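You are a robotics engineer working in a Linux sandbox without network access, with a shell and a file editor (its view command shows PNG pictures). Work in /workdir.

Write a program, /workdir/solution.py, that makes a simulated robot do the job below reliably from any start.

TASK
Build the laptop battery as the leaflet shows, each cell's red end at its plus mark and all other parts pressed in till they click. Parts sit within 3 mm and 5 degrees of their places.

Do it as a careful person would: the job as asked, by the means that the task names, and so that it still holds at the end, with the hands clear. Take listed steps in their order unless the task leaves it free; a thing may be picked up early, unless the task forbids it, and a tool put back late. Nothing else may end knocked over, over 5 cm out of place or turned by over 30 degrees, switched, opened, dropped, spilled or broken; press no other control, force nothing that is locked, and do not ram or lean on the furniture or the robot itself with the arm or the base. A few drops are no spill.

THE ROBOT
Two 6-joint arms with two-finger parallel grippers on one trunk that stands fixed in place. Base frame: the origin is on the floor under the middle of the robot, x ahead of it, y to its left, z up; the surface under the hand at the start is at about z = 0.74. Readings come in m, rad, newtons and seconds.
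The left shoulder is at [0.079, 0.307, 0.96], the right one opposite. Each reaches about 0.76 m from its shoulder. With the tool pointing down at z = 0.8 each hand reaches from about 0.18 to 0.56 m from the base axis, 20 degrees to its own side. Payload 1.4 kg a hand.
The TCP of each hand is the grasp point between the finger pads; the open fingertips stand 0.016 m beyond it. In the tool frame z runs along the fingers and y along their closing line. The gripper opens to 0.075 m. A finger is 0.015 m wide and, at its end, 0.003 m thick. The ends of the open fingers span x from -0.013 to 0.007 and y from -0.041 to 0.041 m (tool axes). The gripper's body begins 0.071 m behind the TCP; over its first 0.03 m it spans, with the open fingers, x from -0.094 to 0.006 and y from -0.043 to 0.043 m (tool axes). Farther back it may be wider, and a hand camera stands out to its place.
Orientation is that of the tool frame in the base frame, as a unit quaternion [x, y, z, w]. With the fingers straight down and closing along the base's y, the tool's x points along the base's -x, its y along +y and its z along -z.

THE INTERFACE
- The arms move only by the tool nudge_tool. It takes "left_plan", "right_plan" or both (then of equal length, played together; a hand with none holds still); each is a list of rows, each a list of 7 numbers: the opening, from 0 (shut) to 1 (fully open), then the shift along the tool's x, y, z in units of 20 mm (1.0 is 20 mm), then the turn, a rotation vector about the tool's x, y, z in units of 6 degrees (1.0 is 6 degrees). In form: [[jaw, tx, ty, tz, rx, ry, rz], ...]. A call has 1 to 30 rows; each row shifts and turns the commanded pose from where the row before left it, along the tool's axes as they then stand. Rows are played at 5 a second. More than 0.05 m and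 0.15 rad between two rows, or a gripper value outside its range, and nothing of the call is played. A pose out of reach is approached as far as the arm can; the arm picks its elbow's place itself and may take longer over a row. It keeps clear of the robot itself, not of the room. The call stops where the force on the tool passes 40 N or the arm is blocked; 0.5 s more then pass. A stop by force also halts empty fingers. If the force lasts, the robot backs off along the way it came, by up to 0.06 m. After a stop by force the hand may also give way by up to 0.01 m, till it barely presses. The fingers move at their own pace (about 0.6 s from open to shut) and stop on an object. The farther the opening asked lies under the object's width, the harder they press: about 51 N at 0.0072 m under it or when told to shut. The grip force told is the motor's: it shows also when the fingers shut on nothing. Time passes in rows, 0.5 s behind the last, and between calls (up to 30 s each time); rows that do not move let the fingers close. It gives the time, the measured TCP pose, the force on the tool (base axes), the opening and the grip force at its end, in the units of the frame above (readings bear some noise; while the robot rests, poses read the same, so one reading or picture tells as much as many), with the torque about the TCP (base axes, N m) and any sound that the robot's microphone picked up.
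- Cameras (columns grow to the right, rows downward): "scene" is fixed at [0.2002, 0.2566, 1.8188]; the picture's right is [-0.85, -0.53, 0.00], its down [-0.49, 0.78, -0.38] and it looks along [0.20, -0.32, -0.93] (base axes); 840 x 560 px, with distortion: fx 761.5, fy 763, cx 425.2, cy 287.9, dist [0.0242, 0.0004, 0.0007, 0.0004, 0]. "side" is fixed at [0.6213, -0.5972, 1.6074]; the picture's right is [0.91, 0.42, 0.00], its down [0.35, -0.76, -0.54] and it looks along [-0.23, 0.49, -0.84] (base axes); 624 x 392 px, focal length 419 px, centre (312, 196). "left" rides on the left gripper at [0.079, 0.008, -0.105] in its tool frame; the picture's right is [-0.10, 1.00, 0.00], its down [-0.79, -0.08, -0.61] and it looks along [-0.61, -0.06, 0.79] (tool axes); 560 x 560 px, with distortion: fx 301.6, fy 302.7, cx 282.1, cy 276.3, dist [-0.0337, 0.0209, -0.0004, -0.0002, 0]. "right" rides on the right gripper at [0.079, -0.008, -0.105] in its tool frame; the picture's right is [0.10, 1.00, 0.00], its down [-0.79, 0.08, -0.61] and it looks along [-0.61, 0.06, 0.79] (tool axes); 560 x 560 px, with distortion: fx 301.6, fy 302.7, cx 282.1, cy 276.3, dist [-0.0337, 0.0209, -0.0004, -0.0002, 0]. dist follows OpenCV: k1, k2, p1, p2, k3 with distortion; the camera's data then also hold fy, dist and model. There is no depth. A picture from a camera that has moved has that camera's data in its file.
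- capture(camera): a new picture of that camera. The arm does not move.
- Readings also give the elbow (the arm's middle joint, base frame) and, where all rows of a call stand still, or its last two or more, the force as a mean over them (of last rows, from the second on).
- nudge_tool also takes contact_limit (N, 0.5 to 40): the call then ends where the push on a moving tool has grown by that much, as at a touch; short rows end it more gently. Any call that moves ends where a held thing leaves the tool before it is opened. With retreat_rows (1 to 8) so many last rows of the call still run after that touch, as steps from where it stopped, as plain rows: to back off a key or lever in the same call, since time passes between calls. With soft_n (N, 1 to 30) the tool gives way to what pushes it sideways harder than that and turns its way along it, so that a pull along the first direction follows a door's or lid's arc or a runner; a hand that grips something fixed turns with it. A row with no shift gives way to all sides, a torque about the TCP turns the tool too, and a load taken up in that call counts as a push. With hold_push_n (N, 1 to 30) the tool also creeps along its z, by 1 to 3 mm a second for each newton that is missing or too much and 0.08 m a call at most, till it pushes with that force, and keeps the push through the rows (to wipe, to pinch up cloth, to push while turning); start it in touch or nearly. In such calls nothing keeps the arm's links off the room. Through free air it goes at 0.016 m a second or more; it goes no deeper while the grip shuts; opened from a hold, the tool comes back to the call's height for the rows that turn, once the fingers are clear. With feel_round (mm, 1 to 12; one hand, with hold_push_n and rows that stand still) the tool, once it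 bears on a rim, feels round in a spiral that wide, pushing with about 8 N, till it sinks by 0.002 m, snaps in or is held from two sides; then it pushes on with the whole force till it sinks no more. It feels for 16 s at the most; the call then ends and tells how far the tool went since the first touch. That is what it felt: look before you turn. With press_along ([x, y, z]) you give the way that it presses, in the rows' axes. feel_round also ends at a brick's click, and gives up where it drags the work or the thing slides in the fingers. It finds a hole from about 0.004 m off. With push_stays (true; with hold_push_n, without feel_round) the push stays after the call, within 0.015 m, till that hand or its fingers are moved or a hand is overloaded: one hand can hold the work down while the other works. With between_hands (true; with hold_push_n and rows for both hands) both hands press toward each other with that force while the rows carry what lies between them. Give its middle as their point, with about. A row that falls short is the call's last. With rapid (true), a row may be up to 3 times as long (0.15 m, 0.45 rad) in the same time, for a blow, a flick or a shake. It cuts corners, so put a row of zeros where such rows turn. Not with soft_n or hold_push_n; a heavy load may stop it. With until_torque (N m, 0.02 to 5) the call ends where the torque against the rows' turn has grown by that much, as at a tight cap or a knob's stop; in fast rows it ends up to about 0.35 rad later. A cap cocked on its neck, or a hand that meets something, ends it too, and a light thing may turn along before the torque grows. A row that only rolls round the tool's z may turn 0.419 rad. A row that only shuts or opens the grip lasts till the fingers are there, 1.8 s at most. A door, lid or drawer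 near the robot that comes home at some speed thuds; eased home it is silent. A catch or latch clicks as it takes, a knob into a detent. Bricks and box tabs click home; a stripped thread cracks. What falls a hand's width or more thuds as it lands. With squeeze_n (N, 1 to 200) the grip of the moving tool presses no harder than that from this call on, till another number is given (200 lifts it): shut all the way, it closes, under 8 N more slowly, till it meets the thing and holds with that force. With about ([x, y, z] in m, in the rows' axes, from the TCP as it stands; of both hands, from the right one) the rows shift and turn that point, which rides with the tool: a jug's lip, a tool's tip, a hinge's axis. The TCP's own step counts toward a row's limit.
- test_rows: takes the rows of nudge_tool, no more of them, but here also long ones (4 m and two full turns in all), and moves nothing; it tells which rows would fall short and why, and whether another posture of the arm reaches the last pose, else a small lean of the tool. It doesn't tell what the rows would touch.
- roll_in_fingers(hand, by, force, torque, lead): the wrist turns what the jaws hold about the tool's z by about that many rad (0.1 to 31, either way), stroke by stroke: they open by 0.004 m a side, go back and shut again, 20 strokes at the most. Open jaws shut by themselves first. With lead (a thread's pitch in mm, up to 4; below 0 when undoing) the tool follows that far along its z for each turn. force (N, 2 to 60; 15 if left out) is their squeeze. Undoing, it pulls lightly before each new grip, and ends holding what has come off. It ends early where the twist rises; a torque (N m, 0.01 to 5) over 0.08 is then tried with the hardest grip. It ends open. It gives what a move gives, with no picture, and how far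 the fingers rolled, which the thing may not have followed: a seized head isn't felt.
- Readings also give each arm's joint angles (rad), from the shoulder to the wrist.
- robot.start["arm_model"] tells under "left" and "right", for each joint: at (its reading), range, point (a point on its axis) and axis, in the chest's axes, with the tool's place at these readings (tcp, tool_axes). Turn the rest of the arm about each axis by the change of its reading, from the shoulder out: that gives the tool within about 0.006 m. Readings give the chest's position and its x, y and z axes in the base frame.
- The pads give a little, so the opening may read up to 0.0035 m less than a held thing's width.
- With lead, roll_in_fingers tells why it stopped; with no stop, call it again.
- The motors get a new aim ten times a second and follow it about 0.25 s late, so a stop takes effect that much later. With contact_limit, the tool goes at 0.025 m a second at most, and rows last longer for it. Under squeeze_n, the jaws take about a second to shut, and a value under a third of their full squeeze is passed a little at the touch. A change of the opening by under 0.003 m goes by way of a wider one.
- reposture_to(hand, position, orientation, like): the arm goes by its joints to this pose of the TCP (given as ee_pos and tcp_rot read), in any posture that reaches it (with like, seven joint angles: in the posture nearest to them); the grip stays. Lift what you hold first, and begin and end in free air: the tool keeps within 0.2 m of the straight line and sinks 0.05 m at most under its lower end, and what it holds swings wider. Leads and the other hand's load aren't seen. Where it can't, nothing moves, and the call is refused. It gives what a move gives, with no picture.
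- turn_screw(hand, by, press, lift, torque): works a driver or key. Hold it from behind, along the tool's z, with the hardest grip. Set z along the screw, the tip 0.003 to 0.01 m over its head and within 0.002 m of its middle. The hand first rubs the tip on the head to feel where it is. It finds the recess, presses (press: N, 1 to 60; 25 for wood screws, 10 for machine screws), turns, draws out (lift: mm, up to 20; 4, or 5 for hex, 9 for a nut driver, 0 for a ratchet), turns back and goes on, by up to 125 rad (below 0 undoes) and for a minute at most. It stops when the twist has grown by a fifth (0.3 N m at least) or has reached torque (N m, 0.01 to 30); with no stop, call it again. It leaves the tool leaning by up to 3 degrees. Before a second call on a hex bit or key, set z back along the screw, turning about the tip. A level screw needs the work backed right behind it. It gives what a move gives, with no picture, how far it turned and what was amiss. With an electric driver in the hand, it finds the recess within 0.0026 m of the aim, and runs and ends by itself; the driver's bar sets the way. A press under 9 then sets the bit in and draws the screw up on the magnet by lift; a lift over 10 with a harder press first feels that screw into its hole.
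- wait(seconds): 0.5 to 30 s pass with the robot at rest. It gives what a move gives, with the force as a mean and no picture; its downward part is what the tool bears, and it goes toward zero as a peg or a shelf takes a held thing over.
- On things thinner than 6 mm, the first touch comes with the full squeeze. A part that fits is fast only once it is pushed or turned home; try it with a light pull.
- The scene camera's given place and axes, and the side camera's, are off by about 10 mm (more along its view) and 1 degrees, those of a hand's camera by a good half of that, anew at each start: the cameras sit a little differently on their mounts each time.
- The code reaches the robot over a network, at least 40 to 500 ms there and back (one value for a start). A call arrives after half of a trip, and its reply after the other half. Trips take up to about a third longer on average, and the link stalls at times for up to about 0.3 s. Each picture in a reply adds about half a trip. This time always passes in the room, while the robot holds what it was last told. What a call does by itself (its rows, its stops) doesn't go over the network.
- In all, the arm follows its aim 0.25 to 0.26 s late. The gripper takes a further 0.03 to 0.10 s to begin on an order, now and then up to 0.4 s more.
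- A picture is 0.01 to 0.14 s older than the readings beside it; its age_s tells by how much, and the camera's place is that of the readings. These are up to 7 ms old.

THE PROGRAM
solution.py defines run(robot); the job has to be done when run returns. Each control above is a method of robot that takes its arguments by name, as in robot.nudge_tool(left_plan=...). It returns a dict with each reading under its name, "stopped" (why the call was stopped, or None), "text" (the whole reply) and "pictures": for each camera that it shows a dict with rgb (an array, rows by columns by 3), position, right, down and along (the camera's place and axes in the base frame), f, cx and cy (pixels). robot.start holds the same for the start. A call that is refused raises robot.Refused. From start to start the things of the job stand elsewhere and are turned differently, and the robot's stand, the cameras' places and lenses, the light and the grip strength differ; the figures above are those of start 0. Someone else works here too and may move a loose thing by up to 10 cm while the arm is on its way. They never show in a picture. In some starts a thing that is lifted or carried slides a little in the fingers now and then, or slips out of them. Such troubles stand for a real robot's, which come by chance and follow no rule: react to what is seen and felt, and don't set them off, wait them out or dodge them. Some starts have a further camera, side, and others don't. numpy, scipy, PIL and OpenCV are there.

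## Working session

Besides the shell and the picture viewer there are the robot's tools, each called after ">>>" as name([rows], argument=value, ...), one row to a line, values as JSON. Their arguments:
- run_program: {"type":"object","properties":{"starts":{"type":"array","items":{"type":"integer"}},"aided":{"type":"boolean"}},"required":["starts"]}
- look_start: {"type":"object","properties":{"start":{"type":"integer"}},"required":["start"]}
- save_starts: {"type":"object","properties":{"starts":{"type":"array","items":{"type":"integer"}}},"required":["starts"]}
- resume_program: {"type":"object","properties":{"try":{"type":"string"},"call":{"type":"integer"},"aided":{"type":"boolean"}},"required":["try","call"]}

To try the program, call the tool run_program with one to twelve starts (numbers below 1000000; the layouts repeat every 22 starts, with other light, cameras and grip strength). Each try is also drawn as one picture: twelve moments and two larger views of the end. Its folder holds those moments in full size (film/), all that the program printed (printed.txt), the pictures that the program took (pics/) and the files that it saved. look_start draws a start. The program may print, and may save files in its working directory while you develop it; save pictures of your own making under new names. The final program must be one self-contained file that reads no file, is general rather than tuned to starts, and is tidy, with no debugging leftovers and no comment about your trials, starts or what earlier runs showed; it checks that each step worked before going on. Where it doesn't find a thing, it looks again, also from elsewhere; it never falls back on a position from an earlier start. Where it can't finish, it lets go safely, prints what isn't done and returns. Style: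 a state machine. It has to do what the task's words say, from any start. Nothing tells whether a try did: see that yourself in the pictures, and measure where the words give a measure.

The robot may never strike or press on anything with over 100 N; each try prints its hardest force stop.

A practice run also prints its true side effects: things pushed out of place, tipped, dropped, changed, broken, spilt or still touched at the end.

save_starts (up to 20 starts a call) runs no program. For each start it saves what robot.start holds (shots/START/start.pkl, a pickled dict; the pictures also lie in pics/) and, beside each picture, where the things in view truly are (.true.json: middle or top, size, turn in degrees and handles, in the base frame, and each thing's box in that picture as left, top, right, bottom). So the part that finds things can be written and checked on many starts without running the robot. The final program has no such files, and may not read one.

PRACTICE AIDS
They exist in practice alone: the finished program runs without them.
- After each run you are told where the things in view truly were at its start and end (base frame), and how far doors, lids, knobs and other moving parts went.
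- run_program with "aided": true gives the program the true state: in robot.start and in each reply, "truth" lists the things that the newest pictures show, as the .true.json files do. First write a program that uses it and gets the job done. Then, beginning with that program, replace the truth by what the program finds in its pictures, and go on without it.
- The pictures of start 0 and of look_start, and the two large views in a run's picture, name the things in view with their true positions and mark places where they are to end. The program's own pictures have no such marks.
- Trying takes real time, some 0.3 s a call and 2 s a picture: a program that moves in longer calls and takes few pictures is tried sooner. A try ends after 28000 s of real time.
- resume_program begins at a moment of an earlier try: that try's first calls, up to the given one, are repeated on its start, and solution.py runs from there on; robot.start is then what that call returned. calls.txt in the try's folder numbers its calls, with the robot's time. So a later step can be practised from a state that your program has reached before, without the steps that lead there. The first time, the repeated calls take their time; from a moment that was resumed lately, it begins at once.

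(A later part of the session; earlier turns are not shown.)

```bash
cd /workdir; cat src/a_base.py src/h_arm.py
```

```text
import math
import time

import cv2
import numpy as np
from scipy.optimize import least_squares
from scipy.spatial.transform import Rotation

MM = 0.001
DEGREE = math.pi / 180
UP = np.array([0.0, 0.0, 1.0])


# ---------------------------------------------------------------- geometry

def unit(v):
    v = np.asarray(v, float)
    return v / np.linalg.norm(v, axis=-1, keepdims=True)


def rot(vec):
    return cv2.Rodrigues(np.asarray(vec, float).reshape(3, 1))[0]


def rotvec(R):
    return Rotation.from_matrix(R).as_rotvec()


def rot_z(a):
    return rot([0.0, 0.0, a])


def pose(R=None, p=(0.0, 0.0, 0.0)):
    """A pose, or a stack of poses, from rotations and places."""
    R = np.eye(3) if R is None else R
    T = np.zeros(np.broadcast_shapes(R.shape[:-2], np.shape(p)[:-1]) + (4, 4))
    T[..., :3, :3], T[..., :3, 3], T[..., 3, 3] = R, p, 1
    return T


def pointing(yaw, pitch=0.0, lean=0.0):
    """The tool's orientation, from degrees: pitch swings its tip along the way of yaw, lean along its closing line."""
    angles = np.stack(np.broadcast_arrays(yaw, np.negative(pitch), lean), -1)
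    return Rotation.from_euler("ZYX", angles, degrees=True).as_matrix() * [-1, 1, -1]


def choices(*values):
    """All combinations of some values, as one array for each."""
    return [grid.ravel() for grid in np.meshgrid(*values, indexing="ij")]


def inv(T):
    return pose(T[:3, :3].T, -T[:3, :3].T @ T[:3, 3])


def apply(T, P):
    return np.asarray(P, float) @ T[:3, :3].T + T[:3, 3]


def shifted(T, d):
    return pose(T[..., :3, :3], T[..., :3, 3] + np.asarray(d, float))


def twist(x):
    return pose(rot(x[3:]), x[:3])


def untwist(T):
    return np.r_[T[:3, 3], rotvec(T[:3, :3])]


def doubt(*sizes):
    """The covariance of a pose from three deviations in mm and three in degrees."""
    return np.diag((np.array(sizes, float) * ([MM] * 3 + [DEGREE] * 3)) ** 2)


def carry(T):
    """The matrix that takes a small motion (shift, turn) from the frame T into the frame that T is given in."""
    R, out = T[:3, :3], np.zeros((6, 6))
    out[:3, :3] = out[3:, 3:] = R
    out[:3, 3:] = np.cross(T[:3, 3], R.T).T
    return out


def yaw_of(T):
    return math.atan2(T[1, 0], T[0, 0])


def wrap(a, period=2 * math.pi):
    return (a + period / 2) % period - period / 2


def gap(A, B):
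    """Distance and angle between two poses."""
    return np.linalg.norm(A[:3, 3] - B[:3, 3]), np.linalg.norm(rotvec(A[:3, :3].T @ B[:3, :3]))


def blend(A, B, s):
    turn = rotvec(A[:3, :3].T @ B[:3, :3])
    return pose(A[:3, :3] @ rot(s * turn), A[:3, 3] + s * (B[:3, 3] - A[:3, 3]))


class Kinematics:
    """Forward and inverse kinematics of one arm, from robot.start["arm_model"]."""

    JOINTS = [0, 1, 3, 4, 5, 6]

    def __init__(self, model, chest):
        pick = self.JOINTS
        self.at = np.array(model["at"])[pick]
        self.low, self.high = np.array(model["range"])[pick].T
        self.points = apply(chest, np.array(model["point"])[pick])
        self.axes = unit(np.array(model["axis"])[pick] @ chest[:3, :3].T)
        u, _, vt = np.linalg.svd(np.array(model["tool_axes"]).T)
        self.tool = chest @ pose(u @ vt, model["tcp"])
        P, A = self.points, self.axes
        along = np.linalg.lstsq(np.c_[A[4], -A[5]], P[5] - P[4], rcond=None)[0]
        wrist = P[5] + along[1] * A[5]
        self.wrist_in_tool = apply(inv(self.tool), wrist)
        self.base = P[0]
        out = unit(np.cross(A[1], UP))
        self.azimuth = math.atan2(out[1], out[0])
        flat = [complex((p - P[0]) @ out, p[2]) for p in (P[1], P[2], P[3], wrist)]
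        self.shoulder = flat[0]
        self.links = np.diff(flat)
        self.low[2] = self.at[2] - np.angle(self.links[0] / self.links[1]) + 0.12
        self.lean = math.asin(self.tool[:3, 2] @ A[1])
        self.heading = complex(self.tool[:3, 2] @ out, self.tool[2, 2])
        self.heading /= abs(self.heading)
        self.lean_sign = np.sign(np.cross(A[4], self.tool[:3, 2]) @ A[1])
        self.roll_sign = np.sign(A[5] @ self.tool[:3, 2])
        self.roll = math.atan2(A[1] @ self.tool[:3, 0], A[1] @ self.tool[:3, 1])

    def frames(self, q):
        """The motion of each link away from the model's posture."""
        T, out = np.eye(4), []
        for p, a, d in zip(self.points, self.axes, q - self.at):
            R = rot(a * d)
            T = T @ pose(R, p - R @ p)
            out.append(T)
        return out

    def forward(self, q):
        return self.frames(q)[-1] @ self.tool

    def jacobian(self, q):
        frames = self.frames(q)
        tip = (frames[-1] @ self.tool)[:3, 3]
        axes = np.array([F[:3, :3] @ a for F, a in zip(frames, self.axes)])
        points = np.array([apply(F, p) for F, p in zip(frames, self.points)])
        return np.c_[np.cross(axes, tip - points), axes].T

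    def room(self, q):
        """How far (rad) joint angles are from the nearest limit."""
        return np.minimum(q - self.low, self.high - q).min(-1)

    def solve(self, T):
        """Joint angles for a stack of poses; the elbow is straight for those that are too far."""
        R = T[..., :3, :3]
        w = R @ self.wrist_in_tool + T[..., :3, 3]
        d = w - self.base
        azimuth = np.arctan2(d[..., 1], d[..., 0])
        out = np.stack([np.cos(azimuth), np.sin(azimuth), 0 * azimuth], -1)
        side = np.stack([-np.sin(azimuth), np.cos(azimuth), 0 * azimuth], -1)
        z = R[..., 2]
        heading = (z * out).sum(-1) + 1j * z[..., 2]
        turn = heading / np.maximum(abs(heading), 1e-9) / self.heading
        reach = np.hypot(d[..., 0], d[..., 1]) + 1j * w[..., 2] - turn * self.links[2] - self.shoulder
        a, b = abs(self.links[:2])
        cosine = (abs(reach) ** 2 - a * a - b * b) / (2 * a * b)
        bend = np.arccos(np.clip(cosine, -1, 1))
        upper = np.angle(reach) + np.arctan2(b * np.sin(bend), a + b * np.cos(bend))
        first = wrap(np.angle(self.links[0]) - upper)
        second = wrap(np.angle(self.links[1]) - upper + bend)
        lean = np.arcsin(np.clip((z * side).sum(-1), -1, 1))
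        roll = np.arctan2((side * R[..., 0]).sum(-1), (side * R[..., 1]).sum(-1))
        q = self.at + np.stack([self.axes[0, 2] * (azimuth - self.azimuth), first, second - first,
                                wrap(-np.angle(turn) - second), self.lean_sign * (lean - self.lean),
                                self.roll_sign * (roll - self.roll)], -1)
        q[..., 5] = wrap(q[..., 5])
        return q

    def inverse(self, T):
        """Joint angles for one pose, polished on the full model."""
        q = self.solve(T)
        if self.room(q) > 0:
            now = self.forward(q)
            miss = np.r_[T[:3, 3] - now[:3, 3], rotvec(T[:3, :3] @ now[:3, :3].T)]
            q = q + np.linalg.solve(self.jacobian(q), miss)
        return q


class Friction:
    """How far the joints rest from their aims: a Kalman filter.

    For each joint an offset and a friction, both with a part that goes with the load; and a shift of the
    whole aim that wanders with the way commanded."""

    GUESS = np.array([[0, -1, -1.5, -0.5, 0, 0], [0, -0.1, 0, 0, 0, 0], [3.8, 6, 5.8, 6.3, 4.8, 5], [0, 1.05, 0.5, 0, 0, 0]]) * 1e-3
    PRIOR = np.array([[1, 2, 2, 1.5, 1, 1], [0, 0.3, 0.3, 1, 1, 0], [1, 2, 2, 1.5, 1, 1], [0, 0.3, 0.3, 1, 1, 0]]) * 1e-3
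    SCATTER = np.array([1.0, 2.8, 2.0, 1.4, 2.0, 2.2]) * 1e-3
    WANDER, RANGE = 1.3 * MM, 25 * MM

    def __init__(self, calibration):
        self.kin, self.load = calibration.kin, calibration.load
        self.x = np.r_[self.GUESS.ravel(), np.zeros(3)]
        self.P = np.diag(np.r_[self.PRIOR.ravel(), [self.WANDER] * 3] ** 2)

    def slope(self, q, way):
        load = self.load(q)
        return np.hstack([np.diag(f) for f in (np.ones(6), load, way, way * abs(load))]
                         + [-np.linalg.inv(self.kin.jacobian(q))[:, :3]])

    def lead(self, q, way):
        return self.slope(q, way) @ self.x

    def travel(self, distance):
        keep = np.r_[np.ones(24), [math.exp(-distance / self.RANGE)] * 3]
        self.x *= keep
        self.P = self.P * np.outer(keep, keep) + np.diag(1 - keep ** 2) * self.WANDER ** 2

    def learn(self, q, aim, way):
        """Take in where the joints came to rest; way is 0 for those that were not drawn along."""
        k = way != 0
        H = self.slope(q, way)[k]
        S = H @ self.P @ H.T + np.diag(self.SCATTER[k] ** 2)
        miss = (aim - q)[k] - H @ self.x
        if k.any() and miss @ np.linalg.solve(S, miss) < 30:
            gain = self.P @ H.T @ np.linalg.inv(S)
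            self.x += gain @ miss
            self.P -= gain @ S @ gain.T


# ---------------------------------------------------------------- the arms

class Jolt(Exception):
    """A move was stopped by the robot, or could not be made."""


class Arm:
    """One arm. Its poses are true poses of the tool; calibration and friction turn them into rows."""

    STIFFNESS = np.array([80.0, 80.0, 80.0, 12.0, 12.0, 12.0])

    def __init__(self, robot, hand, estimate):
        start = robot.start
        self.robot, self.hand = robot, hand
        self.kin = Kinematics(start["arm_model"][hand], pose(np.array(start["chest axes"]).T, start["chest position"]))
        self.calibration = Calibration(self.kin, estimate)
        self.friction = Friction(self.calibration)
        self.told_mount = inv(self.kin.tool) @ View(start["pictures"][hand]).told
        self.mount, self.balance = self.told_mount, np.ones(3)
        self.q, self.side, self.way = self.kin.at.copy(), np.zeros(6), np.zeros(6)
        self.command = self.kin.tool.copy()
        self.jaw, self.opening = 1.0, start[hand + "_opening"]
        self.force, self.sounds = np.zeros(3), []

    @property
    def pose(self):
        return self.calibration.true_pose(self.q, self.side)

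    def room(self, T):
        """How far (rad) the joints are from their limits at each of a stack of poses."""
        q = self.kin.solve(self.calibration.as_read(T))
        return np.minimum(self.kin.room(q - self.calibration.x[2]), q[..., 2] - self.kin.low[2] + 0.05)

    def within_reach(self, T):
        """T, drawn toward the arm's base as far as it must be."""
        inward = unit((self.kin.base - T[:3, 3]) * [1, 1, 0])
        poses = shifted(T, np.arange(0, 0.12, 0.005)[:, None] * inward)
        return poses[np.minimum(self.room(poses), 0.05).argmax()]

    def _take(self, q):
        self.side = np.clip(self.side + (q - self.q) / 0.003, -1, 1)
        self.q = q

    def _read(self, reply):
        """Take in a reply; place, orientation and joint angles together give finer angles than each alone."""
        q = np.array(reply[self.hand + "_joint angles"])[Kinematics.JOINTS]
        T = self.kin.forward(q)
        turn = Rotation.from_quat(reply[self.hand + "_tcp_rot"]).as_matrix() @ T[:3, :3].T
        weights = 1 / np.array([0.04 * MM] * 3 + [0.0007] * 3)
        J = self.kin.jacobian(q) * weights[:, None]
        miss = np.r_[reply[self.hand + "_ee_pos"] - T[:3, 3], rotvec(turn)] * weights
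        self._take(q + np.linalg.solve(J.T @ J + np.eye(6) / 0.0004 ** 2, J.T @ miss))
        self.opening, self.force = reply[self.hand + "_opening"], np.array(reply[self.hand + "_force"])
        self.sounds += [reply["heard"]] if reply.get("heard") else []

    def look(self):
        view = View(self.robot.capture(camera=self.hand)["pictures"][self.hand], self.balance)
        self._take(self.kin.inverse(view.told @ inv(self.told_mount)))
        view.T, view.hidden = self.pose @ self.mount, gripper_mask(view, self.mount, self.opening)
        return view

    def _rows_to(self, aim):
        start, goal, rows = self.command, self.kin.forward(aim), []
        distance, angle = gap(start, goal)
        count = max(1, math.ceil(max(distance / 0.045, angle / 0.14)))
        for k in range(count):
            T = blend(start, goal, (k + 1) / count)
            T[:3, 3] = np.round(T[:3, 3], 4)
            step = untwist(inv(self.command) @ T)
            rows.append([self.jaw] + (step[:3] / 0.02).tolist() + (step[3:] / (6 * DEGREE)).tolist())
            self.command = T
        self.friction.travel(distance)
        return rows

    def _send(self, rows):
        for first in range(0, len(rows), 30):
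            reply = self.robot.nudge_tool(**{self.hand + "_plan": rows[first:first + 30]})
            self._read(reply)
            if reply["stopped"]:
                self.let_be()
                raise Jolt(reply["stopped"])

    def let_be(self):
        """Set the command to where the tool is."""
        T = self.kin.forward(self.q)
        T[:3, 3] = np.round(T[:3, 3], 4)
        self._read(self.robot.reposture_to(hand=self.hand, position=T[:3, 3].tolist(),
                                           orientation=Rotation.from_matrix(T[:3, :3]).as_quat().tolist()))
        self.command, self.way = T, np.zeros(6)

    def play(self, goals, pushes=None):
        """Pass through these joint readings, leading each joint by its friction; pushes are forces to exert there."""
        start, at, rows = self.q, self.q, []
        drawn, turned = np.zeros(6), self.q
        for k, q in enumerate(goals):
            moves = abs(q - at) > 0.0007
            turned = np.where(moves & (np.sign(q - at) != drawn), at, turned)
            drawn, at = np.where(moves, np.sign(q - at), drawn), np.where(moves, q, at)
            self.way = np.where(drawn != 0, drawn, 0.6 * self.way)
            aim = q + self.friction.lead(q, self.way)
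            if pushes is not None:
                aim += self.kin.jacobian(q)[:3].T @ pushes[k] / self.STIFFNESS
            rows += self._rows_to(np.clip(aim, self.kin.low + 0.01, self.kin.high - 0.01))
        self._send(rows + [[self.jaw] + [0.0] * 6] * (1 + (abs(goals[-1] - start).max() > 0.15)))
        if pushes is None:
            self.friction.learn(self.q, self.kin.inverse(self.command), drawn * ((self.q - turned) * drawn > 0.002))

    def joints(self, poses):
        """The joint readings along a way of true poses."""
        if self.room(np.array(poses)).min() < -0.04:
            raise Jolt("out of reach")
        q, side, out = self.q, self.side, []
        for T in poses:
            side = np.clip(side + (self.calibration.readings(T, side) - q) / 0.003, -1, 1)
            q = self.calibration.readings(T, side)
            out.append(q)
        return out

    def line(self, T, step=0.008, push=None):
        """A straight move that eases out; with push, it ends exerting that force and may meet things."""
        start = self.pose
        distance, angle = gap(start, T)
        count = math.ceil(max(distance / step, angle / 0.08)) + 1
        shares = [min(1.0, (k + 1) / max(count - 0.6, 1)) for k in range(count)]
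        pushes = None if push is None else [np.zeros(3)] * (count - 1) + [np.asarray(push, float)]
        self.play(self.joints([blend(start, T, s) for s in shares]), pushes)

    def swing(self, T, step=0.035):
        """A move by the joints that eases in and out."""
        goal = self.joints([T])[0]
        distance, angle = gap(self.pose, T)
        count = math.ceil(max(distance / step, angle / 0.12, abs(goal - self.q).max() / 0.12)) + 2
        speeds = np.minimum(np.minimum(np.arange(1, count + 1) / 2, np.arange(count, 0, -1) ** 2 / 6), 1)
        self.play([self.q + s * (goal - self.q) for s in np.cumsum(speeds) / speeds.sum()])

    def settle(self, T, allowed, point=(0.0, 0.0, TIP), tries=4):
        """Bring a point of the tool to its place at T, within the allowed shifts and turns (base axes).

        The wrist alone is finer than the whole arm, so it is used where it will do."""
        for attempt in range(tries + 1):
            now = self.pose
            miss = np.r_[apply(T, point) - apply(now, point), rotvec(T[:3, :3] @ now[:3, :3].T)] / allowed
            if abs(miss).max() < 1 or attempt == tries:
                return abs(miss).max() < 1
            J = carry(pose(None, now[:3, 3] - apply(now, point))) @ self.kin.jacobian(self.q) / allowed[:, None]
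            step = np.r_[np.zeros(3), np.linalg.lstsq(J[:, 3:], miss, rcond=None)[0]]
            if abs(miss - J @ step).max() > 0.9:
                step = np.linalg.solve(J, miss)
            self.play([self.q + step])

    def set_opening(self, opening):
        self.jaw = float(np.clip(opening / FULL_OPENING, 0, 1))
        self._send([[self.jaw] + [0.0] * 6] * 2)
```

```bash
cd /workdir; cat src/e_parts.py src/k_plan.py src/g_cal.py
```

```text
# ---------------------------------------------------------------- the kit

def tray_solids():
    """The tray. Origin: between the cell rows on its floor; x toward the channel, plus marks toward -y."""
    solids = [("tray", -22.75, 32.8, -135, 135, -3.65, -0.05),
              ("rim", -22.75, -20.5, -112.1, 112.1, 0, 8.15), ("rim", 30.5, 32.8, -112.1, 112.1, 0, 8.15),
              ("rim", 20.5, 22.6, -109.85, 109.85, 0, 8.15)]
    for y in (-71, 0, 71):
        solids += [("rim", -1.36, 1.36, y - 32.3, y + 32.3, 0, 8.05)]
        for x in (-11, 11):
            solids += [("plus", x - 6.25, x + 6.25, y - 22.4, y - 18.8, -0.05, 0),
                       ("plus", x - 1.8, x + 1.8, y - 26.85, y - 14.35, -0.05, 0),
                       ("minus", x - 1.8, x + 1.8, y + 15.55, y + 25.65, -0.05, 0)]
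    return solids + [("rim", -20.5, 30.5, s * 109.85, s * 112.1, 0, 8.15) for s in (-1, 1)]


def jig_solids():
    """The jig, in the frame of a tray that lies midway between its stops."""
    solids = [("jig", -33.55, 43.55, -145.9, 145.9, -4.0, -3.65),
              ("jig", -29.3, -25.2, -60.8, 60.8, -3.65, 0.6), ("jig", 35.2, 39.3, -60.8, 60.8, -3.65, 0.6)]
    return solids + [("jig", -7.5, 17.5, s * 137.25, s * 141.7, -3.65, 0.6) for s in (-1, 1)]


def block_shape(size, colour, marks=None):
    """A block about its middle, less its rounded edges; marks: colour, count, pitch, length, width on top, height."""
    x, y, z = (np.array(size) - 0.7) / 2
    solids = [(colour, -x, x, -y, y, -z, z)]
    if marks:
        ink, count, pitch, length, width, height = marks
        for at in (np.arange(count) - (count - 1) / 2) * pitch:
            solids += [(ink, at - length / 2, at + length / 2, -y - 0.2, y + 0.2, -height / 2, height / 2)]
            if width:
                solids += [(ink, at - length / 2, at + length / 2, -width / 2, width / 2, z + 0.1, z + 0.2)]
    return Shape(solids, spacing=1.0)


def cell_shape():
    """A cell about its middle, its red end toward +x."""
    return Shape([("green", -32.2, 23.6, -9, 9, -9, 9), ("red", 23.6, 32.2, -9.1, 9.1, -9.1, 9.1)], round_=True)


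def lid_shape():
    """The lid about the middle of its height; its windows lie on the side of +y."""
    top, skirt = 7.25, -4.4
    solids = [("lid", -112.2, 112.2, -27.8, 27.8, skirt, top), ("label", -54.8, 54.8, -20.8, 9.3, top, top + 0.05),
              ("hole", -12.5, 24.7, 17.7, 24.2, top, top + 0.05), ("hole", 40.0, 63.4, 18.7, 23.2, top, top + 0.05)]
    for s in (-1, 1):
        solids += [("lid", s * 112.2, s * 114.3, -9.8, 9.8, -top, -0.3)]
        solids += [("lid", s * 69.4, s * 89.3, u * 27.8, u * 29.8, -top, -0.3) for u in (-1, 1)]
    return Shape(solids, spacing=2.0)


class Kind:
    """A sort of part. Its frame: origin in the middle, x along its length, z up when it is fitted.

    In mm: lift is how far over its underside the fingertips grip it, rim how far over its seat it may catch,
    drop how far over its seat it is let go, and slack how far the fingers then open."""

    def __init__(self, name, size, shape, lift=9.5, rim=8.15, drop=1.5, slack=5.0):
        self.name, self.size, self.directed = name, np.array(size) * MM, isinstance(shape, Shape)
        self.shape = shape if self.directed else block_shape(size, *shape)
        self.lift, self.rim, self.drop, self.slack = lift * MM, rim * MM, drop * MM, slack * MM


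class Seat:
    """A part's place in the tray (mm, degrees), the ways in which it may go in, and what each costs."""

    def __init__(self, kind, x, y, yaw, floor=0.0):
        self.kind, self.pose = kind, pose(rot_z(yaw * DEGREE), np.array([x, y, floor]) * MM + UP * kind.size[2] / 2)
        flip, roll = choices((0, 180)[:2 - kind.directed], (0, -7, 7, -14, 14) if kind is CELL else (0, -3, 3))
        self.ways = self.pose @ pose(Rotation.from_euler("ZX", np.c_[flip, roll], degrees=True).as_matrix())
        self.costs = abs(roll) * (0.6 if kind is CELL else 5.0)
        if kind is CELL:
            self.ways[:, 0, 3] -= 1.2 * MM


TRAY, JIG = Shape(tray_solids(), spacing=2.0), Shape(jig_solids(), spacing=2.0)
TRAY_IN_JIG = Shape(tray_solids() + jig_solids(), spacing=2.0)
PLATE = Kind("contact plate", (40, 5, 18), ("orange", ("steel", 1, 0, 33.5, 0, 9)), slack=6)
BOARD = Kind("protection board", (80, 7, 16), ("board", ("chip", 4, 17.25, 10.8, 4.8, 5.6)))
CONNECTOR = Kind("connector block", (38, 7, 18), ("white", ("gold", 8, 4.4, 1.3, 4.5, 6)))
GAUGE = Kind("charge gauge", (26, 7, 17), ("blue", ("lamp", 5, 4.6, 2.2, 4.9, 6)))
SENSOR = Kind("heat sensor", (16, 7, 17), ("yellow", ("chip", 1, 0, 4.8, 4.8, 5.6)))
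CELL = Kind("cell", (65, 18, 18), cell_shape(), lift=6, rim=17, drop=7, slack=3)
LID = Kind("lid", (224.4, 55.6, 14.5), lid_shape(), lift=3, rim=3, drop=0, slack=9)
TAB = Kind("locking tab", (30, 14, 16), ("red",), rim=4.5, drop=0, slack=3)
PAD = Kind("grey pad", (20, 11.2, 8), ("grey",), lift=3, rim=3.5, drop=0, slack=6)

LEAFLET = ([Seat(PLATE, 0, y, 0) for y in (-106.5, -35.5, 35.5, 106.5)]
           + [Seat(kind, 26.5, y, 90) for kind, y in ((BOARD, 63.7), (CONNECTOR, -5.95), (GAUGE, -51.6), (SENSOR, -89.4))]
           + [Seat(CELL, x, y, -90) for y in (-71, 0, 71) for x in (11, -11)]
           + [Seat(LID, 5, 0, -90, floor=6.7)]
           + [Seat(TAB, 5, y, 0) for y in (-125, 125)]
           + [Seat(PAD, -0.75, y, 90, floor=21.3) for y in (-91.2, 91.2)])


# ---------------------------------------------------------------- planning (costs are in points; 30 is a detour)

DETOUR = 30.0


def finger_points(opening):
    """Points on the fingers (tool frame), for one opening or a stack of them."""
    z, share, side, outer = choices(np.array([16, 12, 6, -1, -10, -22, -38, -50, -62]) * MM, np.linspace(0, 1, 4), (-1, 1), (0, 1))
    thick, back = finger_section(z)
    y = side * (np.asarray(opening)[..., None] / 2 + outer * thick)
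    return np.stack(np.broadcast_arrays(back + share * (FINGER_FRONT - back), y, z), -1)


def bulk_points():
    """Points on the gripper's body and its camera (tool frame)."""
    slabs = [choices(np.linspace(-0.094, 0.006, 6), np.linspace(-half, half, count), [z])
             for half, count, z in ((0.045, 5, -0.071), (0.08, 8, -0.1), (0.05, 4, -0.16))]
    slabs += [choices([x], (-0.03, 0.0, 0.03), [z]) for x, z in ((0.062, -0.118), (0.079, -0.105), (0.094, -0.094), (0.108, -0.115))]
    return np.vstack([np.stack(slab, -1) for slab in slabs])


BULK = bulk_points()


def placed(poses, points):
    return points @ poses[..., :3, :3].swapaxes(-1, -2) + poses[..., None, :3, 3]


def backed(T, distance):
    """Tool poses, drawn back along the fingers."""
    return shifted(T, -distance * T[..., :3, 2])


def reach_cost(arm, poses, others):
    room = np.minimum(arm.room(poses), arm.room(others))
    return np.where(room > 0.03, 60 * np.maximum(0.2 - room, 0), np.inf)


def table_cost(poses):
    """The cost of the gripper's body coming near the table."""
    lowest = placed(poses, BULK)[..., 2].min(-1) - TABLE_Z
    return np.maximum(0.012 - lowest, 0) * 500 + np.maximum(0.002 - lowest, 0) * 6000


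class Surroundings:
    """What the hand may run into: the table's maps, the jig and posed shapes."""

    def __init__(self, table, bodies):
        self.table, self.bodies = table, bodies

    def crowding(self, P, margin):
        """The cost of sets of points (the last axis but one) coming within the margin of the bodies."""
        cost, low, high = np.zeros(P.shape[:-2]), P.reshape(-1, 3).min(0), P.reshape(-1, 3).max(0)
        near = P[..., 2] < TABLE_Z + 0.04 + margin
        for shape, T in self.bodies:
            corners = apply(T, shape.corners)
            if (corners.max(0) > low - margin).all() and (corners.min(0) < high + margin).all():
                beyond = abs(apply(inv(T), P[near]) - (shape.least + shape.most) / 2) - shape.size / 2
                if shape.round:
                    beyond[:, 1:] = np.hypot(*(beyond[:, 1:] + shape.size[1:] / 2).T)[:, None] - shape.size[1] / 2
                away = np.full(near.shape, np.inf)
                away[near] = beyond.max(1)
                away = away.min(-1)
                cost += 8 * np.clip(1 - away / margin, 0, 1) + 12 * np.clip(-away / MM, 0, 5)
        return cost

    def cost(self, poses, points, margin):
        """The cost of the hand, with these further points, standing at each of the poses."""
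        P = placed(poses, points)
        P = np.concatenate([P, placed(poses, BULK)], -2)
        height, cost = P[..., 2] - TABLE_Z, table_cost(poses) + 500 * np.maximum(0.13 - P[..., 0].min(-1), 0)
        for heights, weight in ((self.table.heights, 1000), (self.table.near_heights, 300)):
            top = self.table.at(heights, P)
            cost += weight * np.clip(np.where(top > 0, top + 0.005 - height, 0).max(-1), 0, 0.04)
        return cost + self.crowding(P, margin)


class Part:
    """A loose part, whether it may not stand level, and the tool poses at which a grip on it has failed."""

    def __init__(self, kind, T, askew=False):
        self.kind, self.pose, self.askew, self.failures = kind, T, askew, []


class Grips:
    """The ways to grip a part: the tool's pose in the part's frame before (pick) and after (hold) the fingers shut."""

    def __init__(self, kind, P):
        rows, upright, height = [], P[2, 2] > 0.9, abs(P[2, :3]) @ kind.size
        level = np.argsort(abs(P[2, :3]))[:2]
        for axis, run in zip(level, kind.size[level[::-1]]):
            if kind.size[axis] < 0.07:
                skews = np.array([0, -5, 5, -10, 10, -18, 18, -25, 25][:9 if run > kind.size[axis] else 3])
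                alongs = np.array([0, -0.5, 0.5, -1, 1][:1 if run < 0.035 else 5]) * (run / 2 - 0.012)
                rows.append(np.stack(choices([axis], [run], (0, 180), np.arange(-54, 55, 6), alongs, skews, (0, -5, 5), (12, 6)), 1))
        axis, run, flip, pitch, along, skew, lean, slack = np.vstack(rows).T
        axis = axis.astype(int)
        self.width = kind.size[axis]
        self.opening = np.minimum(self.width / np.cos(skew * DEGREE) + 0.025 * abs(np.tan(skew * DEGREE)) + slack * MM, FULL_OPENING)
        heading = np.degrees(np.arctan2(P[1, axis], P[0, axis])) - 90 + flip
        lift = kind.lift if upright else min(kind.lift, height / 2 - 1.5 * MM)

        def tool(skew, lean):
            R = pointing(heading + skew, pitch, lean)
            lowest = placed(pose(R), finger_points(self.opening)[:, :16])[..., 2].min(1)
            place = P[:3, 3] - R @ [1 * MM, 0, 13 * MM] + along[:, None] * pointing(heading)[..., 0]
            place[:, 2] = P[2, 3] - height / 2 + lift - lowest
            return inv(P) @ pose(R, place)

        self.pick, self.hold = tool(skew, lean), tool(0 * skew, 0 * lean)
        self.fit_to_seat = upright & (axis == 1) & (abs(pitch) <= 30) & (abs(skew) <= 10)
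        self.cost = (0.25 * abs(pitch) + 0.02 * np.maximum(abs(pitch) - 30, 0) ** 2 + abs(skew) * (0.3 + 6 * run) + 0.8 * abs(lean)
                     + 40 * abs(along) / run + 1.2 * np.maximum(12 - (self.opening - self.width) / MM, 0) + 5 * (axis != 1))
        standing = shifted(self.hold, UP * (TABLE_Z + kind.size[2] / 2))
        tips = placed(standing, finger_points(self.width)[:, :16])[..., 2].min(1) - TABLE_Z
        self.cost += np.where(axis == 2, np.inf, 0 if upright else table_cost(standing) + 5000 * np.maximum(MM - tips, 0))


def seating_costs(arm, seat, tray, holds, around=None):
    """For each hold and each way into the seat, what it costs; with around, the neighbours count too."""
    kind = seat.kind
    poses = shifted(tray @ seat.ways @ holds[:, None], UP * kind.drop)
    cost = seat.costs + reach_cost(arm, poses, shifted(poses, UP * (kind.rim + 0.02)))
    cost += 0.3 * np.degrees(np.arccos(np.clip(-holds[:, None, 2, 2], -1, 1)))
    return cost + (around.cost(poses, finger_points(kind.size[1] + kind.slack), 1.5 * MM) if around else 0)


class Pick:
    """The cheapest way for an arm to take a part to a seat, at once (direct) or by way of a free spot."""

    def __init__(self, arm, part, seat, tray, around, bound):
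        self.arm, self.part, self.cost = arm, part, bound
        grips = Grips(part.kind, part.pose)
        poses = part.pose @ grips.pick
        own = grips.cost + reach_cost(arm, poses, backed(poses, 0.05))
        for T in part.failures:
            own += 15 * np.exp(-((poses[:, :3, :3] - T[:3, :3]) ** 2).sum((1, 2)) / 0.3)
        least = np.full(len(own), DETOUR)
        k = grips.fit_to_seat & (own < bound)
        least[k] = np.minimum(seating_costs(arm, seat, tray, grips.hold[k]).min(1), DETOUR)
        for k in np.array_split(np.argsort(own + least), len(least) // 120):
            if (own + least)[k[0]] >= self.cost:
                break
            seating = np.where(least[k] < DETOUR, seating_costs(arm, seat, tray, grips.hold[k], around).min(1), np.inf)
            cost = own[k] + around.cost(poses[k], finger_points(grips.opening[k]), 4 * MM) + np.minimum(seating, DETOUR)
            if cost.min() < self.cost:
                best, self.cost, self.direct = k[cost.argmin()], cost.min(), seating[cost.argmin()] < DETOUR
                self.grip, self.opening, self.width = grips.pick[best], grips.opening[best], grips.width[best]


def free_spot(arm, hold, width, seat, arms, tray, around):
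    """Where to stand a held part so that one of the arms can take it to its seat from there."""
    kind, table = seat.kind, around.table
    x, y, yaw = choices(np.arange(-0.18, 0.2, 0.02), np.arange(-0.24, 0.25, 0.04), np.arange(0, 360, 30))
    spots = tray @ pose(Rotation.from_euler("z", yaw[:, None], degrees=True).as_matrix(), np.c_[x, y, 0 * x])
    spots[:, 2, 3] = TABLE_Z + kind.size[2] / 2
    body = np.stack(choices(np.linspace(-0.5, 0.5, 3 + int(kind.size[0] / 0.012)), (-0.5, 0.0, 0.5), [0.0]), -1) * kind.size
    bare = table.mat & ~table.grown(table.racks | table.jig, 0.02)
    cost = reach_cost(arm, spots @ hold, shifted(spots @ hold, UP * 0.03)) + 20 * np.hypot(x, y)
    k = np.isfinite(cost) & table.at(bare, placed(spots, body)).all(1)
    spots, cost = spots[k], cost[k] + around.crowding(placed(spots[k], body), 0.03) * 3 if k.any() else cost[k]
    grips, onward = Grips(kind, pose(None, UP * TABLE_Z)), np.full(len(spots), 2 * DETOUR)
    for other in arms:
        k = np.nonzero(grips.fit_to_seat & (abs(grips.pick - grips.hold).max((1, 2)) < 1e-6))[0]
        after = grips.cost[k] + seating_costs(other, seat, tray, grips.hold[k], around).min(1) + 4 * (other is not arm)
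        for grip, price in zip(grips.pick[k][np.argsort(after)[:24]], np.sort(after)):
            onward = np.minimum(onward, price + reach_cost(other, spots @ grip, backed(spots @ grip, 0.05)))
    k = np.argsort(cost + onward)[:300]
    cost = cost[k] + onward[k] + around.cost(spots[k] @ hold, finger_points(width + 0.012), 6 * MM) if len(k) else []
    return spots[k[np.argmin(cost)]] if len(k) else None


# ---------------------------------------------------------------- what the readings do not tell

class Estimate:
    """One Kalman filter for all that the hand cameras measure: both arms' faults and where things lie."""

    def __init__(self):
        self.x, self.P = np.zeros(0), np.zeros((0, 0))

    def add(self, deviations):
        old = len(self.x)
        self.x = np.r_[self.x, np.zeros(len(deviations))]
        self.P = np.pad(self.P, (0, len(deviations))) + np.diag(np.r_[np.zeros(old), deviations] ** 2)
        return slice(old, len(self.x))

    def share(self, spans, covariance):
        """Let several groups of values be off by one and the same amount."""
        for a in spans:
            for b in spans:
                self.P[a.start:a.start + 6, b.start:b.start + 6] += covariance

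    def fade(self, span, keep, deviations):
        """Keep that share of some values, and let them vary by the deviations anew."""
        self.x[span] *= keep
        self.P[span] *= keep
        self.P[:, span] *= keep
        self.P[span, span] += np.diag(np.asarray(deviations) ** 2)

    def expect(self, arm, mark, noise):
        """How the mark's pose in the tool's frame changes with the values, and its covariance."""
        arm.calibration.arrive(arm.q)
        H = np.zeros((6, len(self.x)))
        H[:, arm.calibration.span] = -arm.calibration.slope(arm.q, arm.side)
        H[:, mark.span] = carry(inv(arm.pose) @ pose(None, mark.pose[:3, 3]))[:, [0, 1, 5]]
        return H, H @ self.P @ H.T + Calibration.NOISE + noise

    def take(self, arm, mark, seen, information, noise=0):
        """Take in that the mark is seen at this pose in the tool's frame."""
        start = self.x.copy()
        for _ in range(3):
            H, S = self.expect(arm, mark, noise)
            miss = untwist(seen @ inv(mark.pose) @ arm.pose) + H @ (self.x - start)
            self.x = start + self.P @ H.T @ np.linalg.solve(S, miss)
        self.P = self.P - self.P @ H.T @ information @ np.linalg.solve(np.eye(6) + S @ information, H @ self.P)
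        self.P = (self.P + self.P.T) / 2

    def observe(self, arm, view, mark, shapes, others, noise, least):
        """Fit shapes (posed in the mark's frame) to a hand's picture; take the result in if enough edges match."""
        tool, body, S = arm.pose, mark.pose, self.expect(arm, mark, noise)[1]
        view.T = tool @ arm.mount
        to_body = carry(inv(body) @ tool)
        pixels = view.focal[0] * math.sqrt(np.trace((to_body @ S @ to_body.T)[:2, :2])) / gap(view.T, body)[0]
        reaches = [r for r in (24, 12, 6) if r < 6 * pixels + 3] + [3, 2]
        M, share, information = fit_motion(view, [(s, body @ T) for s, T in shapes], others, tool, S, reaches)
        if share >= least:
            self.take(arm, mark, inv(tool) @ M @ body, information, noise)
            view.T = arm.pose @ arm.mount
        return share


class Mark:
    """A thing that lies flat, in the filter: its shift and turn on its support."""

    def __init__(self, estimate):
        self.estimate, self.span, self.start = estimate, estimate.add(np.zeros(3)), np.eye(4)

    @property
    def pose(self):
        x, y, turn = self.estimate.x[self.span]
        return pose(rot_z(turn) @ self.start[:3, :3], self.start[:3, 3] + (x, y, 0))

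    def put(self, T, shift, turn):
        self.start = T.copy()
        self.estimate.fade(self.span, 0.0, (shift, shift, turn))

    def loosen(self, shift, turn):
        self.estimate.fade(self.span, 1.0, (shift, shift, turn))


class Calibration:
    """Where the tool truly is at given joint readings.

    The rows of its values: the arm's stand, the tool's seat, and for each joint an offset, the sag under weight,
    the backlash, a scale error, and a remainder that holds only near the present posture."""

    PRIOR = np.array([[3, 3, 3, 4, 4, 5], [1.5, 1.5, 1.5, 8, 8, 8], [15, 25, 25, 35, 35, 35],
                      [0.1, 2, 3, 15, 20, 1], [2, 2, 2, 2, 2, 2], [8, 8, 8, 8, 8, 8], [1, 1, 1.2, 2, 2, 2]]) * 1e-3
    MASSES = ((1, 1.2), (2, 1.0), (3, 0.45), (5, 0.9))
    NOISE = doubt(0.25, 0.25, 0.25, 0.1, 0.1, 0.1)

    def __init__(self, kinematics, estimate):
        self.kin = k = kinematics
        self.estimate, self.span = estimate, estimate.add(self.PRIOR.ravel())
        self.x[4] = -0.001
        self.centres = [(k.points[1] + k.points[2]) / 2, (k.points[2] + k.points[3]) / 2, k.points[4],
                        apply(k.tool, (-0.04, 0, -0.11))]
        self.usual_load = self.load(k.at)
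        self.last = k.at

    @property
    def x(self):
        return self.estimate.x[self.span].reshape(7, 6)

    def load(self, q):
        """The torque of the arm's weight on each joint."""
        frames = np.array(self.kin.frames(q))
        axes = np.einsum("jab,jb->ja", frames[:, :3, :3], self.kin.axes)
        points = np.einsum("jab,jb->ja", frames[:, :3, :3], self.kin.points) + frames[:, :3, 3]
        torque = np.zeros(6)
        for (link, mass), centre in zip(self.MASSES, self.centres):
            lever = apply(frames[link], centre) - points
            torque[:link + 1] += 9.81 * mass * (lever[:, 0] * axes[:, 1] - lever[:, 1] * axes[:, 0])[:link + 1]
        return torque

    def nearness(self, q):
        return math.exp(-np.linalg.norm(q - self.last) / 0.6)

    def factors(self, q, side):
        return np.array([np.ones(6), self.load(q) - self.usual_load, side, q - self.kin.at, np.full(6, self.nearness(q))])

    def true_pose(self, q, side):
        x = self.x
        return twist(x[0]) @ self.kin.forward(q + (x[2:] * self.factors(q, side)).sum(0)) @ twist(x[1])

    def as_read(self, T):
        """True poses, less the faults of the arm's stand and the tool's seat."""
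        return inv(twist(self.x[0])) @ T @ inv(twist(self.x[1]))

    def readings(self, T, side):
        """The joint readings at which the tool truly is at T."""
        true = self.kin.inverse(self.as_read(T))
        q = true - self.x[2]
        for _ in range(2):
            q = true - (self.x[2:] * self.factors(q, side)).sum(0)
        return q

    def slope(self, q, side):
        """How the tool's pose (in its own axes) changes with each fault."""
        factors = self.factors(q, side)
        true = q + (self.x[2:] * factors).sum(0)
        T = self.kin.forward(true)
        J = np.kron(np.eye(2), T[:3, :3].T) @ self.kin.jacobian(true)
        return np.hstack([carry(inv(T)), np.eye(6)] + [J * f for f in factors])

    def arrive(self, q):
        """Let the local remainder fade with the way travelled."""
        keep = self.nearness(q)
        self.estimate.fade(slice(self.span.stop - 6, self.span.stop), keep, math.sqrt(1 - keep ** 2) * self.PRIOR[6])
        self.last = q
```

```bash
cd /workdir; cat wrap.py lg.py ov.py pics.py tr.py build.py x1.py; cat opts.txt; ls runs
```

```text
exec(open('/workdir/dev.py').read())
import os,traceback
STOP=eval(open('/workdir/opts.txt').read())
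class P(pickle.Pickler):
    def persistent_id(s,o):
        if isinstance(o,Rec): return 'robot'
        if isinstance(o,Kind): return ('k',ALLK.index(o))
        if isinstance(o,Seat): return ('s',LEAFLET.index(o))
class U(pickle.Unpickler):
    def persistent_load(s,i): return s.robot if i=='robot' else ALLK[i[1]] if i[0]=='k' else LEAFLET[i[1]]
def loadjob(path,robot=None):
    import gzip
    u=U(gzip.open(path,'rb')); u.robot=robot; return u.load()
def run(robot):
    import gzip
    robot=Rec(robot); log=open('log.txt','w'); t0=time.time(); S=type('S',(),{})(); S.view=None; S.heard=0; os.makedirs('o',exist_ok=True); os.makedirs('j',exist_ok=True)
    state='survey'
    if STOP.get('resume'):
        run_,n=STOP['resume']; f=glob.glob('/workdir/runs/%s*/j/%04d_*.pkl'%(run_,n))[-1]; job=loadjob(f,robot); state=f.split('/')[-1][5:-4]; robot.n=n
    else: job=Job(robot)
    def fmt(w):
        if isinstance(w,np.ndarray): return '['+' '.join('%.*f'%(1 if abs(w).max()>1.2 else 3,x) for x in w.ravel())+']'
        return '%.3g'%w if isinstance(w,(float,np.floating)) else str(w)
    def say(*words,view=None,shown=None,goal=None,job=None,pick=0,views=None,J=job):
        words=list(words); A=J.arm
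        if view is not None:
            S.view=view
            if J.table is None: return
            words.append('pic%d'%robot.n)
            if STOP.get('truth') and J.seats:
                k=J.seats[0].kind; c=A.pose[:2,3]
                words+=[(t['centre'],t['yaw'],t['tilt']) for t in robot.last.get('truth',[]) if k.name.split()[-1] in t['name'] and np.linalg.norm(np.array(t['centre'][:2])-c)<0.05]
        if shown is not None:
            im=overlay(S.view,shown+J.bodies(J.pick and J.pick.part),2); cv2.imwrite('o/%04d.jpg'%robot.n,im[100:900,160:960,::-1],[1,85])
        if goal is not None and J.hold is not None: words+=[mmdeg(inv(goal)@J.held_pose()),'F',A.force]
        if job is not None:
            words+=['call',robot.n,'real%.0f cpu%.0f'%(time.time()-t0,time.process_time()),len(J.fitted),J.seats[0].kind.name if J.seats else '']
            if words[1] in ('choose','carry','set_down','search','check','press','insert','grip'):
                with gzip.open('j/%04d_%s.pkl'%(robot.n,words[1]),'wb',1) as f: P(f).dump(J)
            if len(J.fitted)>=STOP.get('n',99) or time.time()-t0>STOP.get('time',1e9): raise GiveUp('dev stop')
        if pick:
            T=pick.part.pose@pick.grip; z=T[:3,2]; words+=[pick.arm.hand,pick.cost,'direct' if pick.direct else 'STAGED',pick.part.pose[:3,3],'yaw %.0f'%np.degrees(yaw_of(pick.part.pose)),'tilt %.0f'%np.degrees(np.arccos(min(1,-z[2]))),'toolyaw %.0f'%(np.degrees(np.arctan2(T[1,1],T[0,1]))-90),'open %.1f w %.1f'%(pick.opening*1e3,pick.width*1e3),'along %.0f'%(apply(pick.grip,[.001,0,.013])[0]*1e3)]
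        if views is not None:
            vs=[]
            for v in views:
                import copy; v=copy.copy(v); v.tone=v.tone.astype(np.float16); vs.append(v)
            if STOP.get('views'): pickle.dump(dict(views=vs,jig=J.jig.pose),open('survey.pkl','wb'))
        if robot.sounds: words+=['HEARD']+robot.sounds; robot.sounds=[]
        print(*map(fmt,words),file=log,flush=True)
    prog.say=say
    try: job.run(getattr(job,state))
    except GiveUp as e: print('GIVEUP',e); print('GIVEUP',e,file=log)
    except Exception: traceback.print_exc(file=log); print(traceback.format_exc()[-300:])
    print('fitted',len(job.fitted),'calls',robot.n,'real %.0f'%(time.time()-t0))
"compact log viewer: lg.py run from to [skip regex]"
import sys,glob,re
run=sys.argv[1]; a,b=int(sys.argv[2]),int(sys.argv[3]); skip=sys.argv[4] if len(sys.argv)>4 else 'look|found'
call=0; out=[]
for l in open(glob.glob('/workdir/runs/%s*/log.txt'%run)[0]):
    l=l.rstrip(); m=re.match(r'STATE (\w+) call (\d+) real\d+ cpu\d+ (\d+)(.*?)( HEARD.*)?$',l)
    if m: call=int(m[2]); l='\n%s@%d%s'%(m[1].upper(),call,(' #%s%s'%(m[3],m[4]) if m[1]=='choose' else '')+(m[5] or ''))
    elif re.match(r'  (%s)'%skip,l): l=l[l.index(' HEARD'):] if 'HEARD' in l else ''
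    else:
        l=re.sub(r'-?\d+\.\d+',lambda x:x[0] if 'pick' in l or 'look' in l or 'found' in l or (x.start()<14 and '[' not in l[:x.start()]) else ('%.1f'%float(x[0])).replace('-0.0','0').replace('.0',''),l); l=' |'+l[1:]
    if a<=call<=b: out.append(l)
print(''.join(out))
import sys,cv2,glob,numpy as np
run=sys.argv[1]; nums=sys.argv[2:]; ims=[]; S=int(__import__('os').environ.get('S',440))
for n in nums:
    f=glob.glob('/workdir/runs/%s*/o/%04d.jpg'%(run,int(n)))[0]; im=cv2.imread(f); 
    c=__import__('os').environ.get('C')
    if c: x0,y0,w=map(int,c.split(',')); im=im[y0:y0+w,x0:x0+w]
    im=cv2.resize(im,(S,S),interpolation=cv2.INTER_AREA); cv2.putText(im,n,(5,18),0,0.6,(0,255,255),2); ims.append(im)
cols=min(len(ims),1330//S)
while len(ims)%cols: ims.append(ims[0]*0)
cv2.imwrite('/workdir/v/a.png',np.vstack([np.hstack(ims[i:i+cols]) for i in range(0,len(ims),cols)]))
"pics.py run from to [scale]: contact sheet of captured pictures"
exec(open('dev.py').read())
ims=[]; sc=float(sys.argv[4]) if len(sys.argv)>4 else 0.59
for i,(n,kw,r) in enumerate(records(sys.argv[1])):
    if i>int(sys.argv[3]): break
    if n=='capture' and int(sys.argv[2])<=i:
        im=cv2.resize(r['pictures'][kw['camera']]['rgb'][:430],None,fx=sc,fy=sc,interpolation=cv2.INTER_AREA); cv2.putText(im,'%d %s'%(i,kw['camera']),(5,15),0,0.5,(255,255,0),2); ims.append(im)
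print(len(ims)); sheet(ims[:16],1330//ims[0].shape[1])
"tr.py run name [from to]: truth changes of things"
exec(open('dev.py').read())
seen=set(); a,b=(int(x) for x in sys.argv[3:5]) if len(sys.argv)>3 else (0,1e9)
for i,(n,kw,r) in enumerate(records(sys.argv[1])):
    new=[]
    for t in r.get('truth',[]):
        key=(t['name'],tuple(t['centre']),t['yaw'],t['tilt'])
        if sys.argv[2] in t['name'] and key not in seen: seen.add(key); new.append(key[1:])
    if new and a<=i<=b: print(i,*new)
import glob as _g, os as _o
_t=''.join(open(f).read() for f in sorted(_g.glob('/workdir/src/*.py')))
if not _o.path.exists('/workdir/prog.py') or open('/workdir/prog.py').read()!=_t:
    open('/workdir/prog.%d.tmp'%_o.getpid(),'w').write(_t); _o.replace('/workdir/prog.%d.tmp'%_o.getpid(),'/workdir/prog.py')
exec(open('/workdir/dev.py').read())
def run(robot):
    robot=Rec(robot); A=Arm(robot,'right',Estimate())
    q1=np.array([0.87,0.53-0.3,1.78,0.7,1.05,-1.15]); qa=np.array([0.18,1.0,0.44,1.04,1.26,-0.68])
    def go(qs):
        rows=[]
        for q in qs: rows+=A._rows_to(q)
        r=None
        for i in range(0,len(rows),30): r=robot.nudge_tool(right_plan=rows[i:i+30]); A._read(r)
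        return r
    for f,n,m in ((0.3,10,1),(0.15,12,1),(0,28,1),(0,20,1),(0,14,4),(0,14,4)):
        q0=qa+f*(q1-qa)
        s=A.q.copy(); r=go([s+(q0-s)*t for t in np.linspace(0,1,28)[1:]]+[q0]*3); t0=robot.last['clock']
        if r['stopped']: print('back',r['stopped'][:40]); A.let_be()
        sp=np.minimum(np.minimum(np.arange(1,n+1)/2,np.arange(n,0,-1)**2/6),1); qs=[q0+(q1-q0)*t for t in np.cumsum(sp)/sp.sum()]
        r=go(qs); out=[]; G=A.kin.forward(qs[-1]); t1=r['clock']
        for j in range(4*m):
            v=robot.capture(camera='right'); A._take(A.kin.inverse(View(v['pictures']['right']).told@inv(A.told_mount)))
            out.append('%d/%d/%d/%d z%d'%(*((A.q-qs[-1])[:4]*1e3),(A.kin.forward(A.q)[2,3]-G[2,3])*1e3)); time.sleep(0.15)
        print(f,n,'%.1f'%(r['clock']-t0-0.2*n),(r['stopped'] or '')[:20],'|'.join(out))
        if r['stopped']: A.let_be()
dict(truth=1,views=1,time=2400)
002_start1
004_start0
005_start0
006_start0
007_start0
008_start0
009_start0
010_start0
011_start0
012_start0
013_start0
014_start0
015_start0
016_start0
017_start0
018_start0
019_start0
020_start2
020_start7
021_start1
021_start11
021_start13
021_start16
021_start5
021_start9
022_start0
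022_start3
023_start0
023_start3
024_start0
024_start3
024_start4
024_start6
025_start6
026_start6
027_start6
028_start6
```

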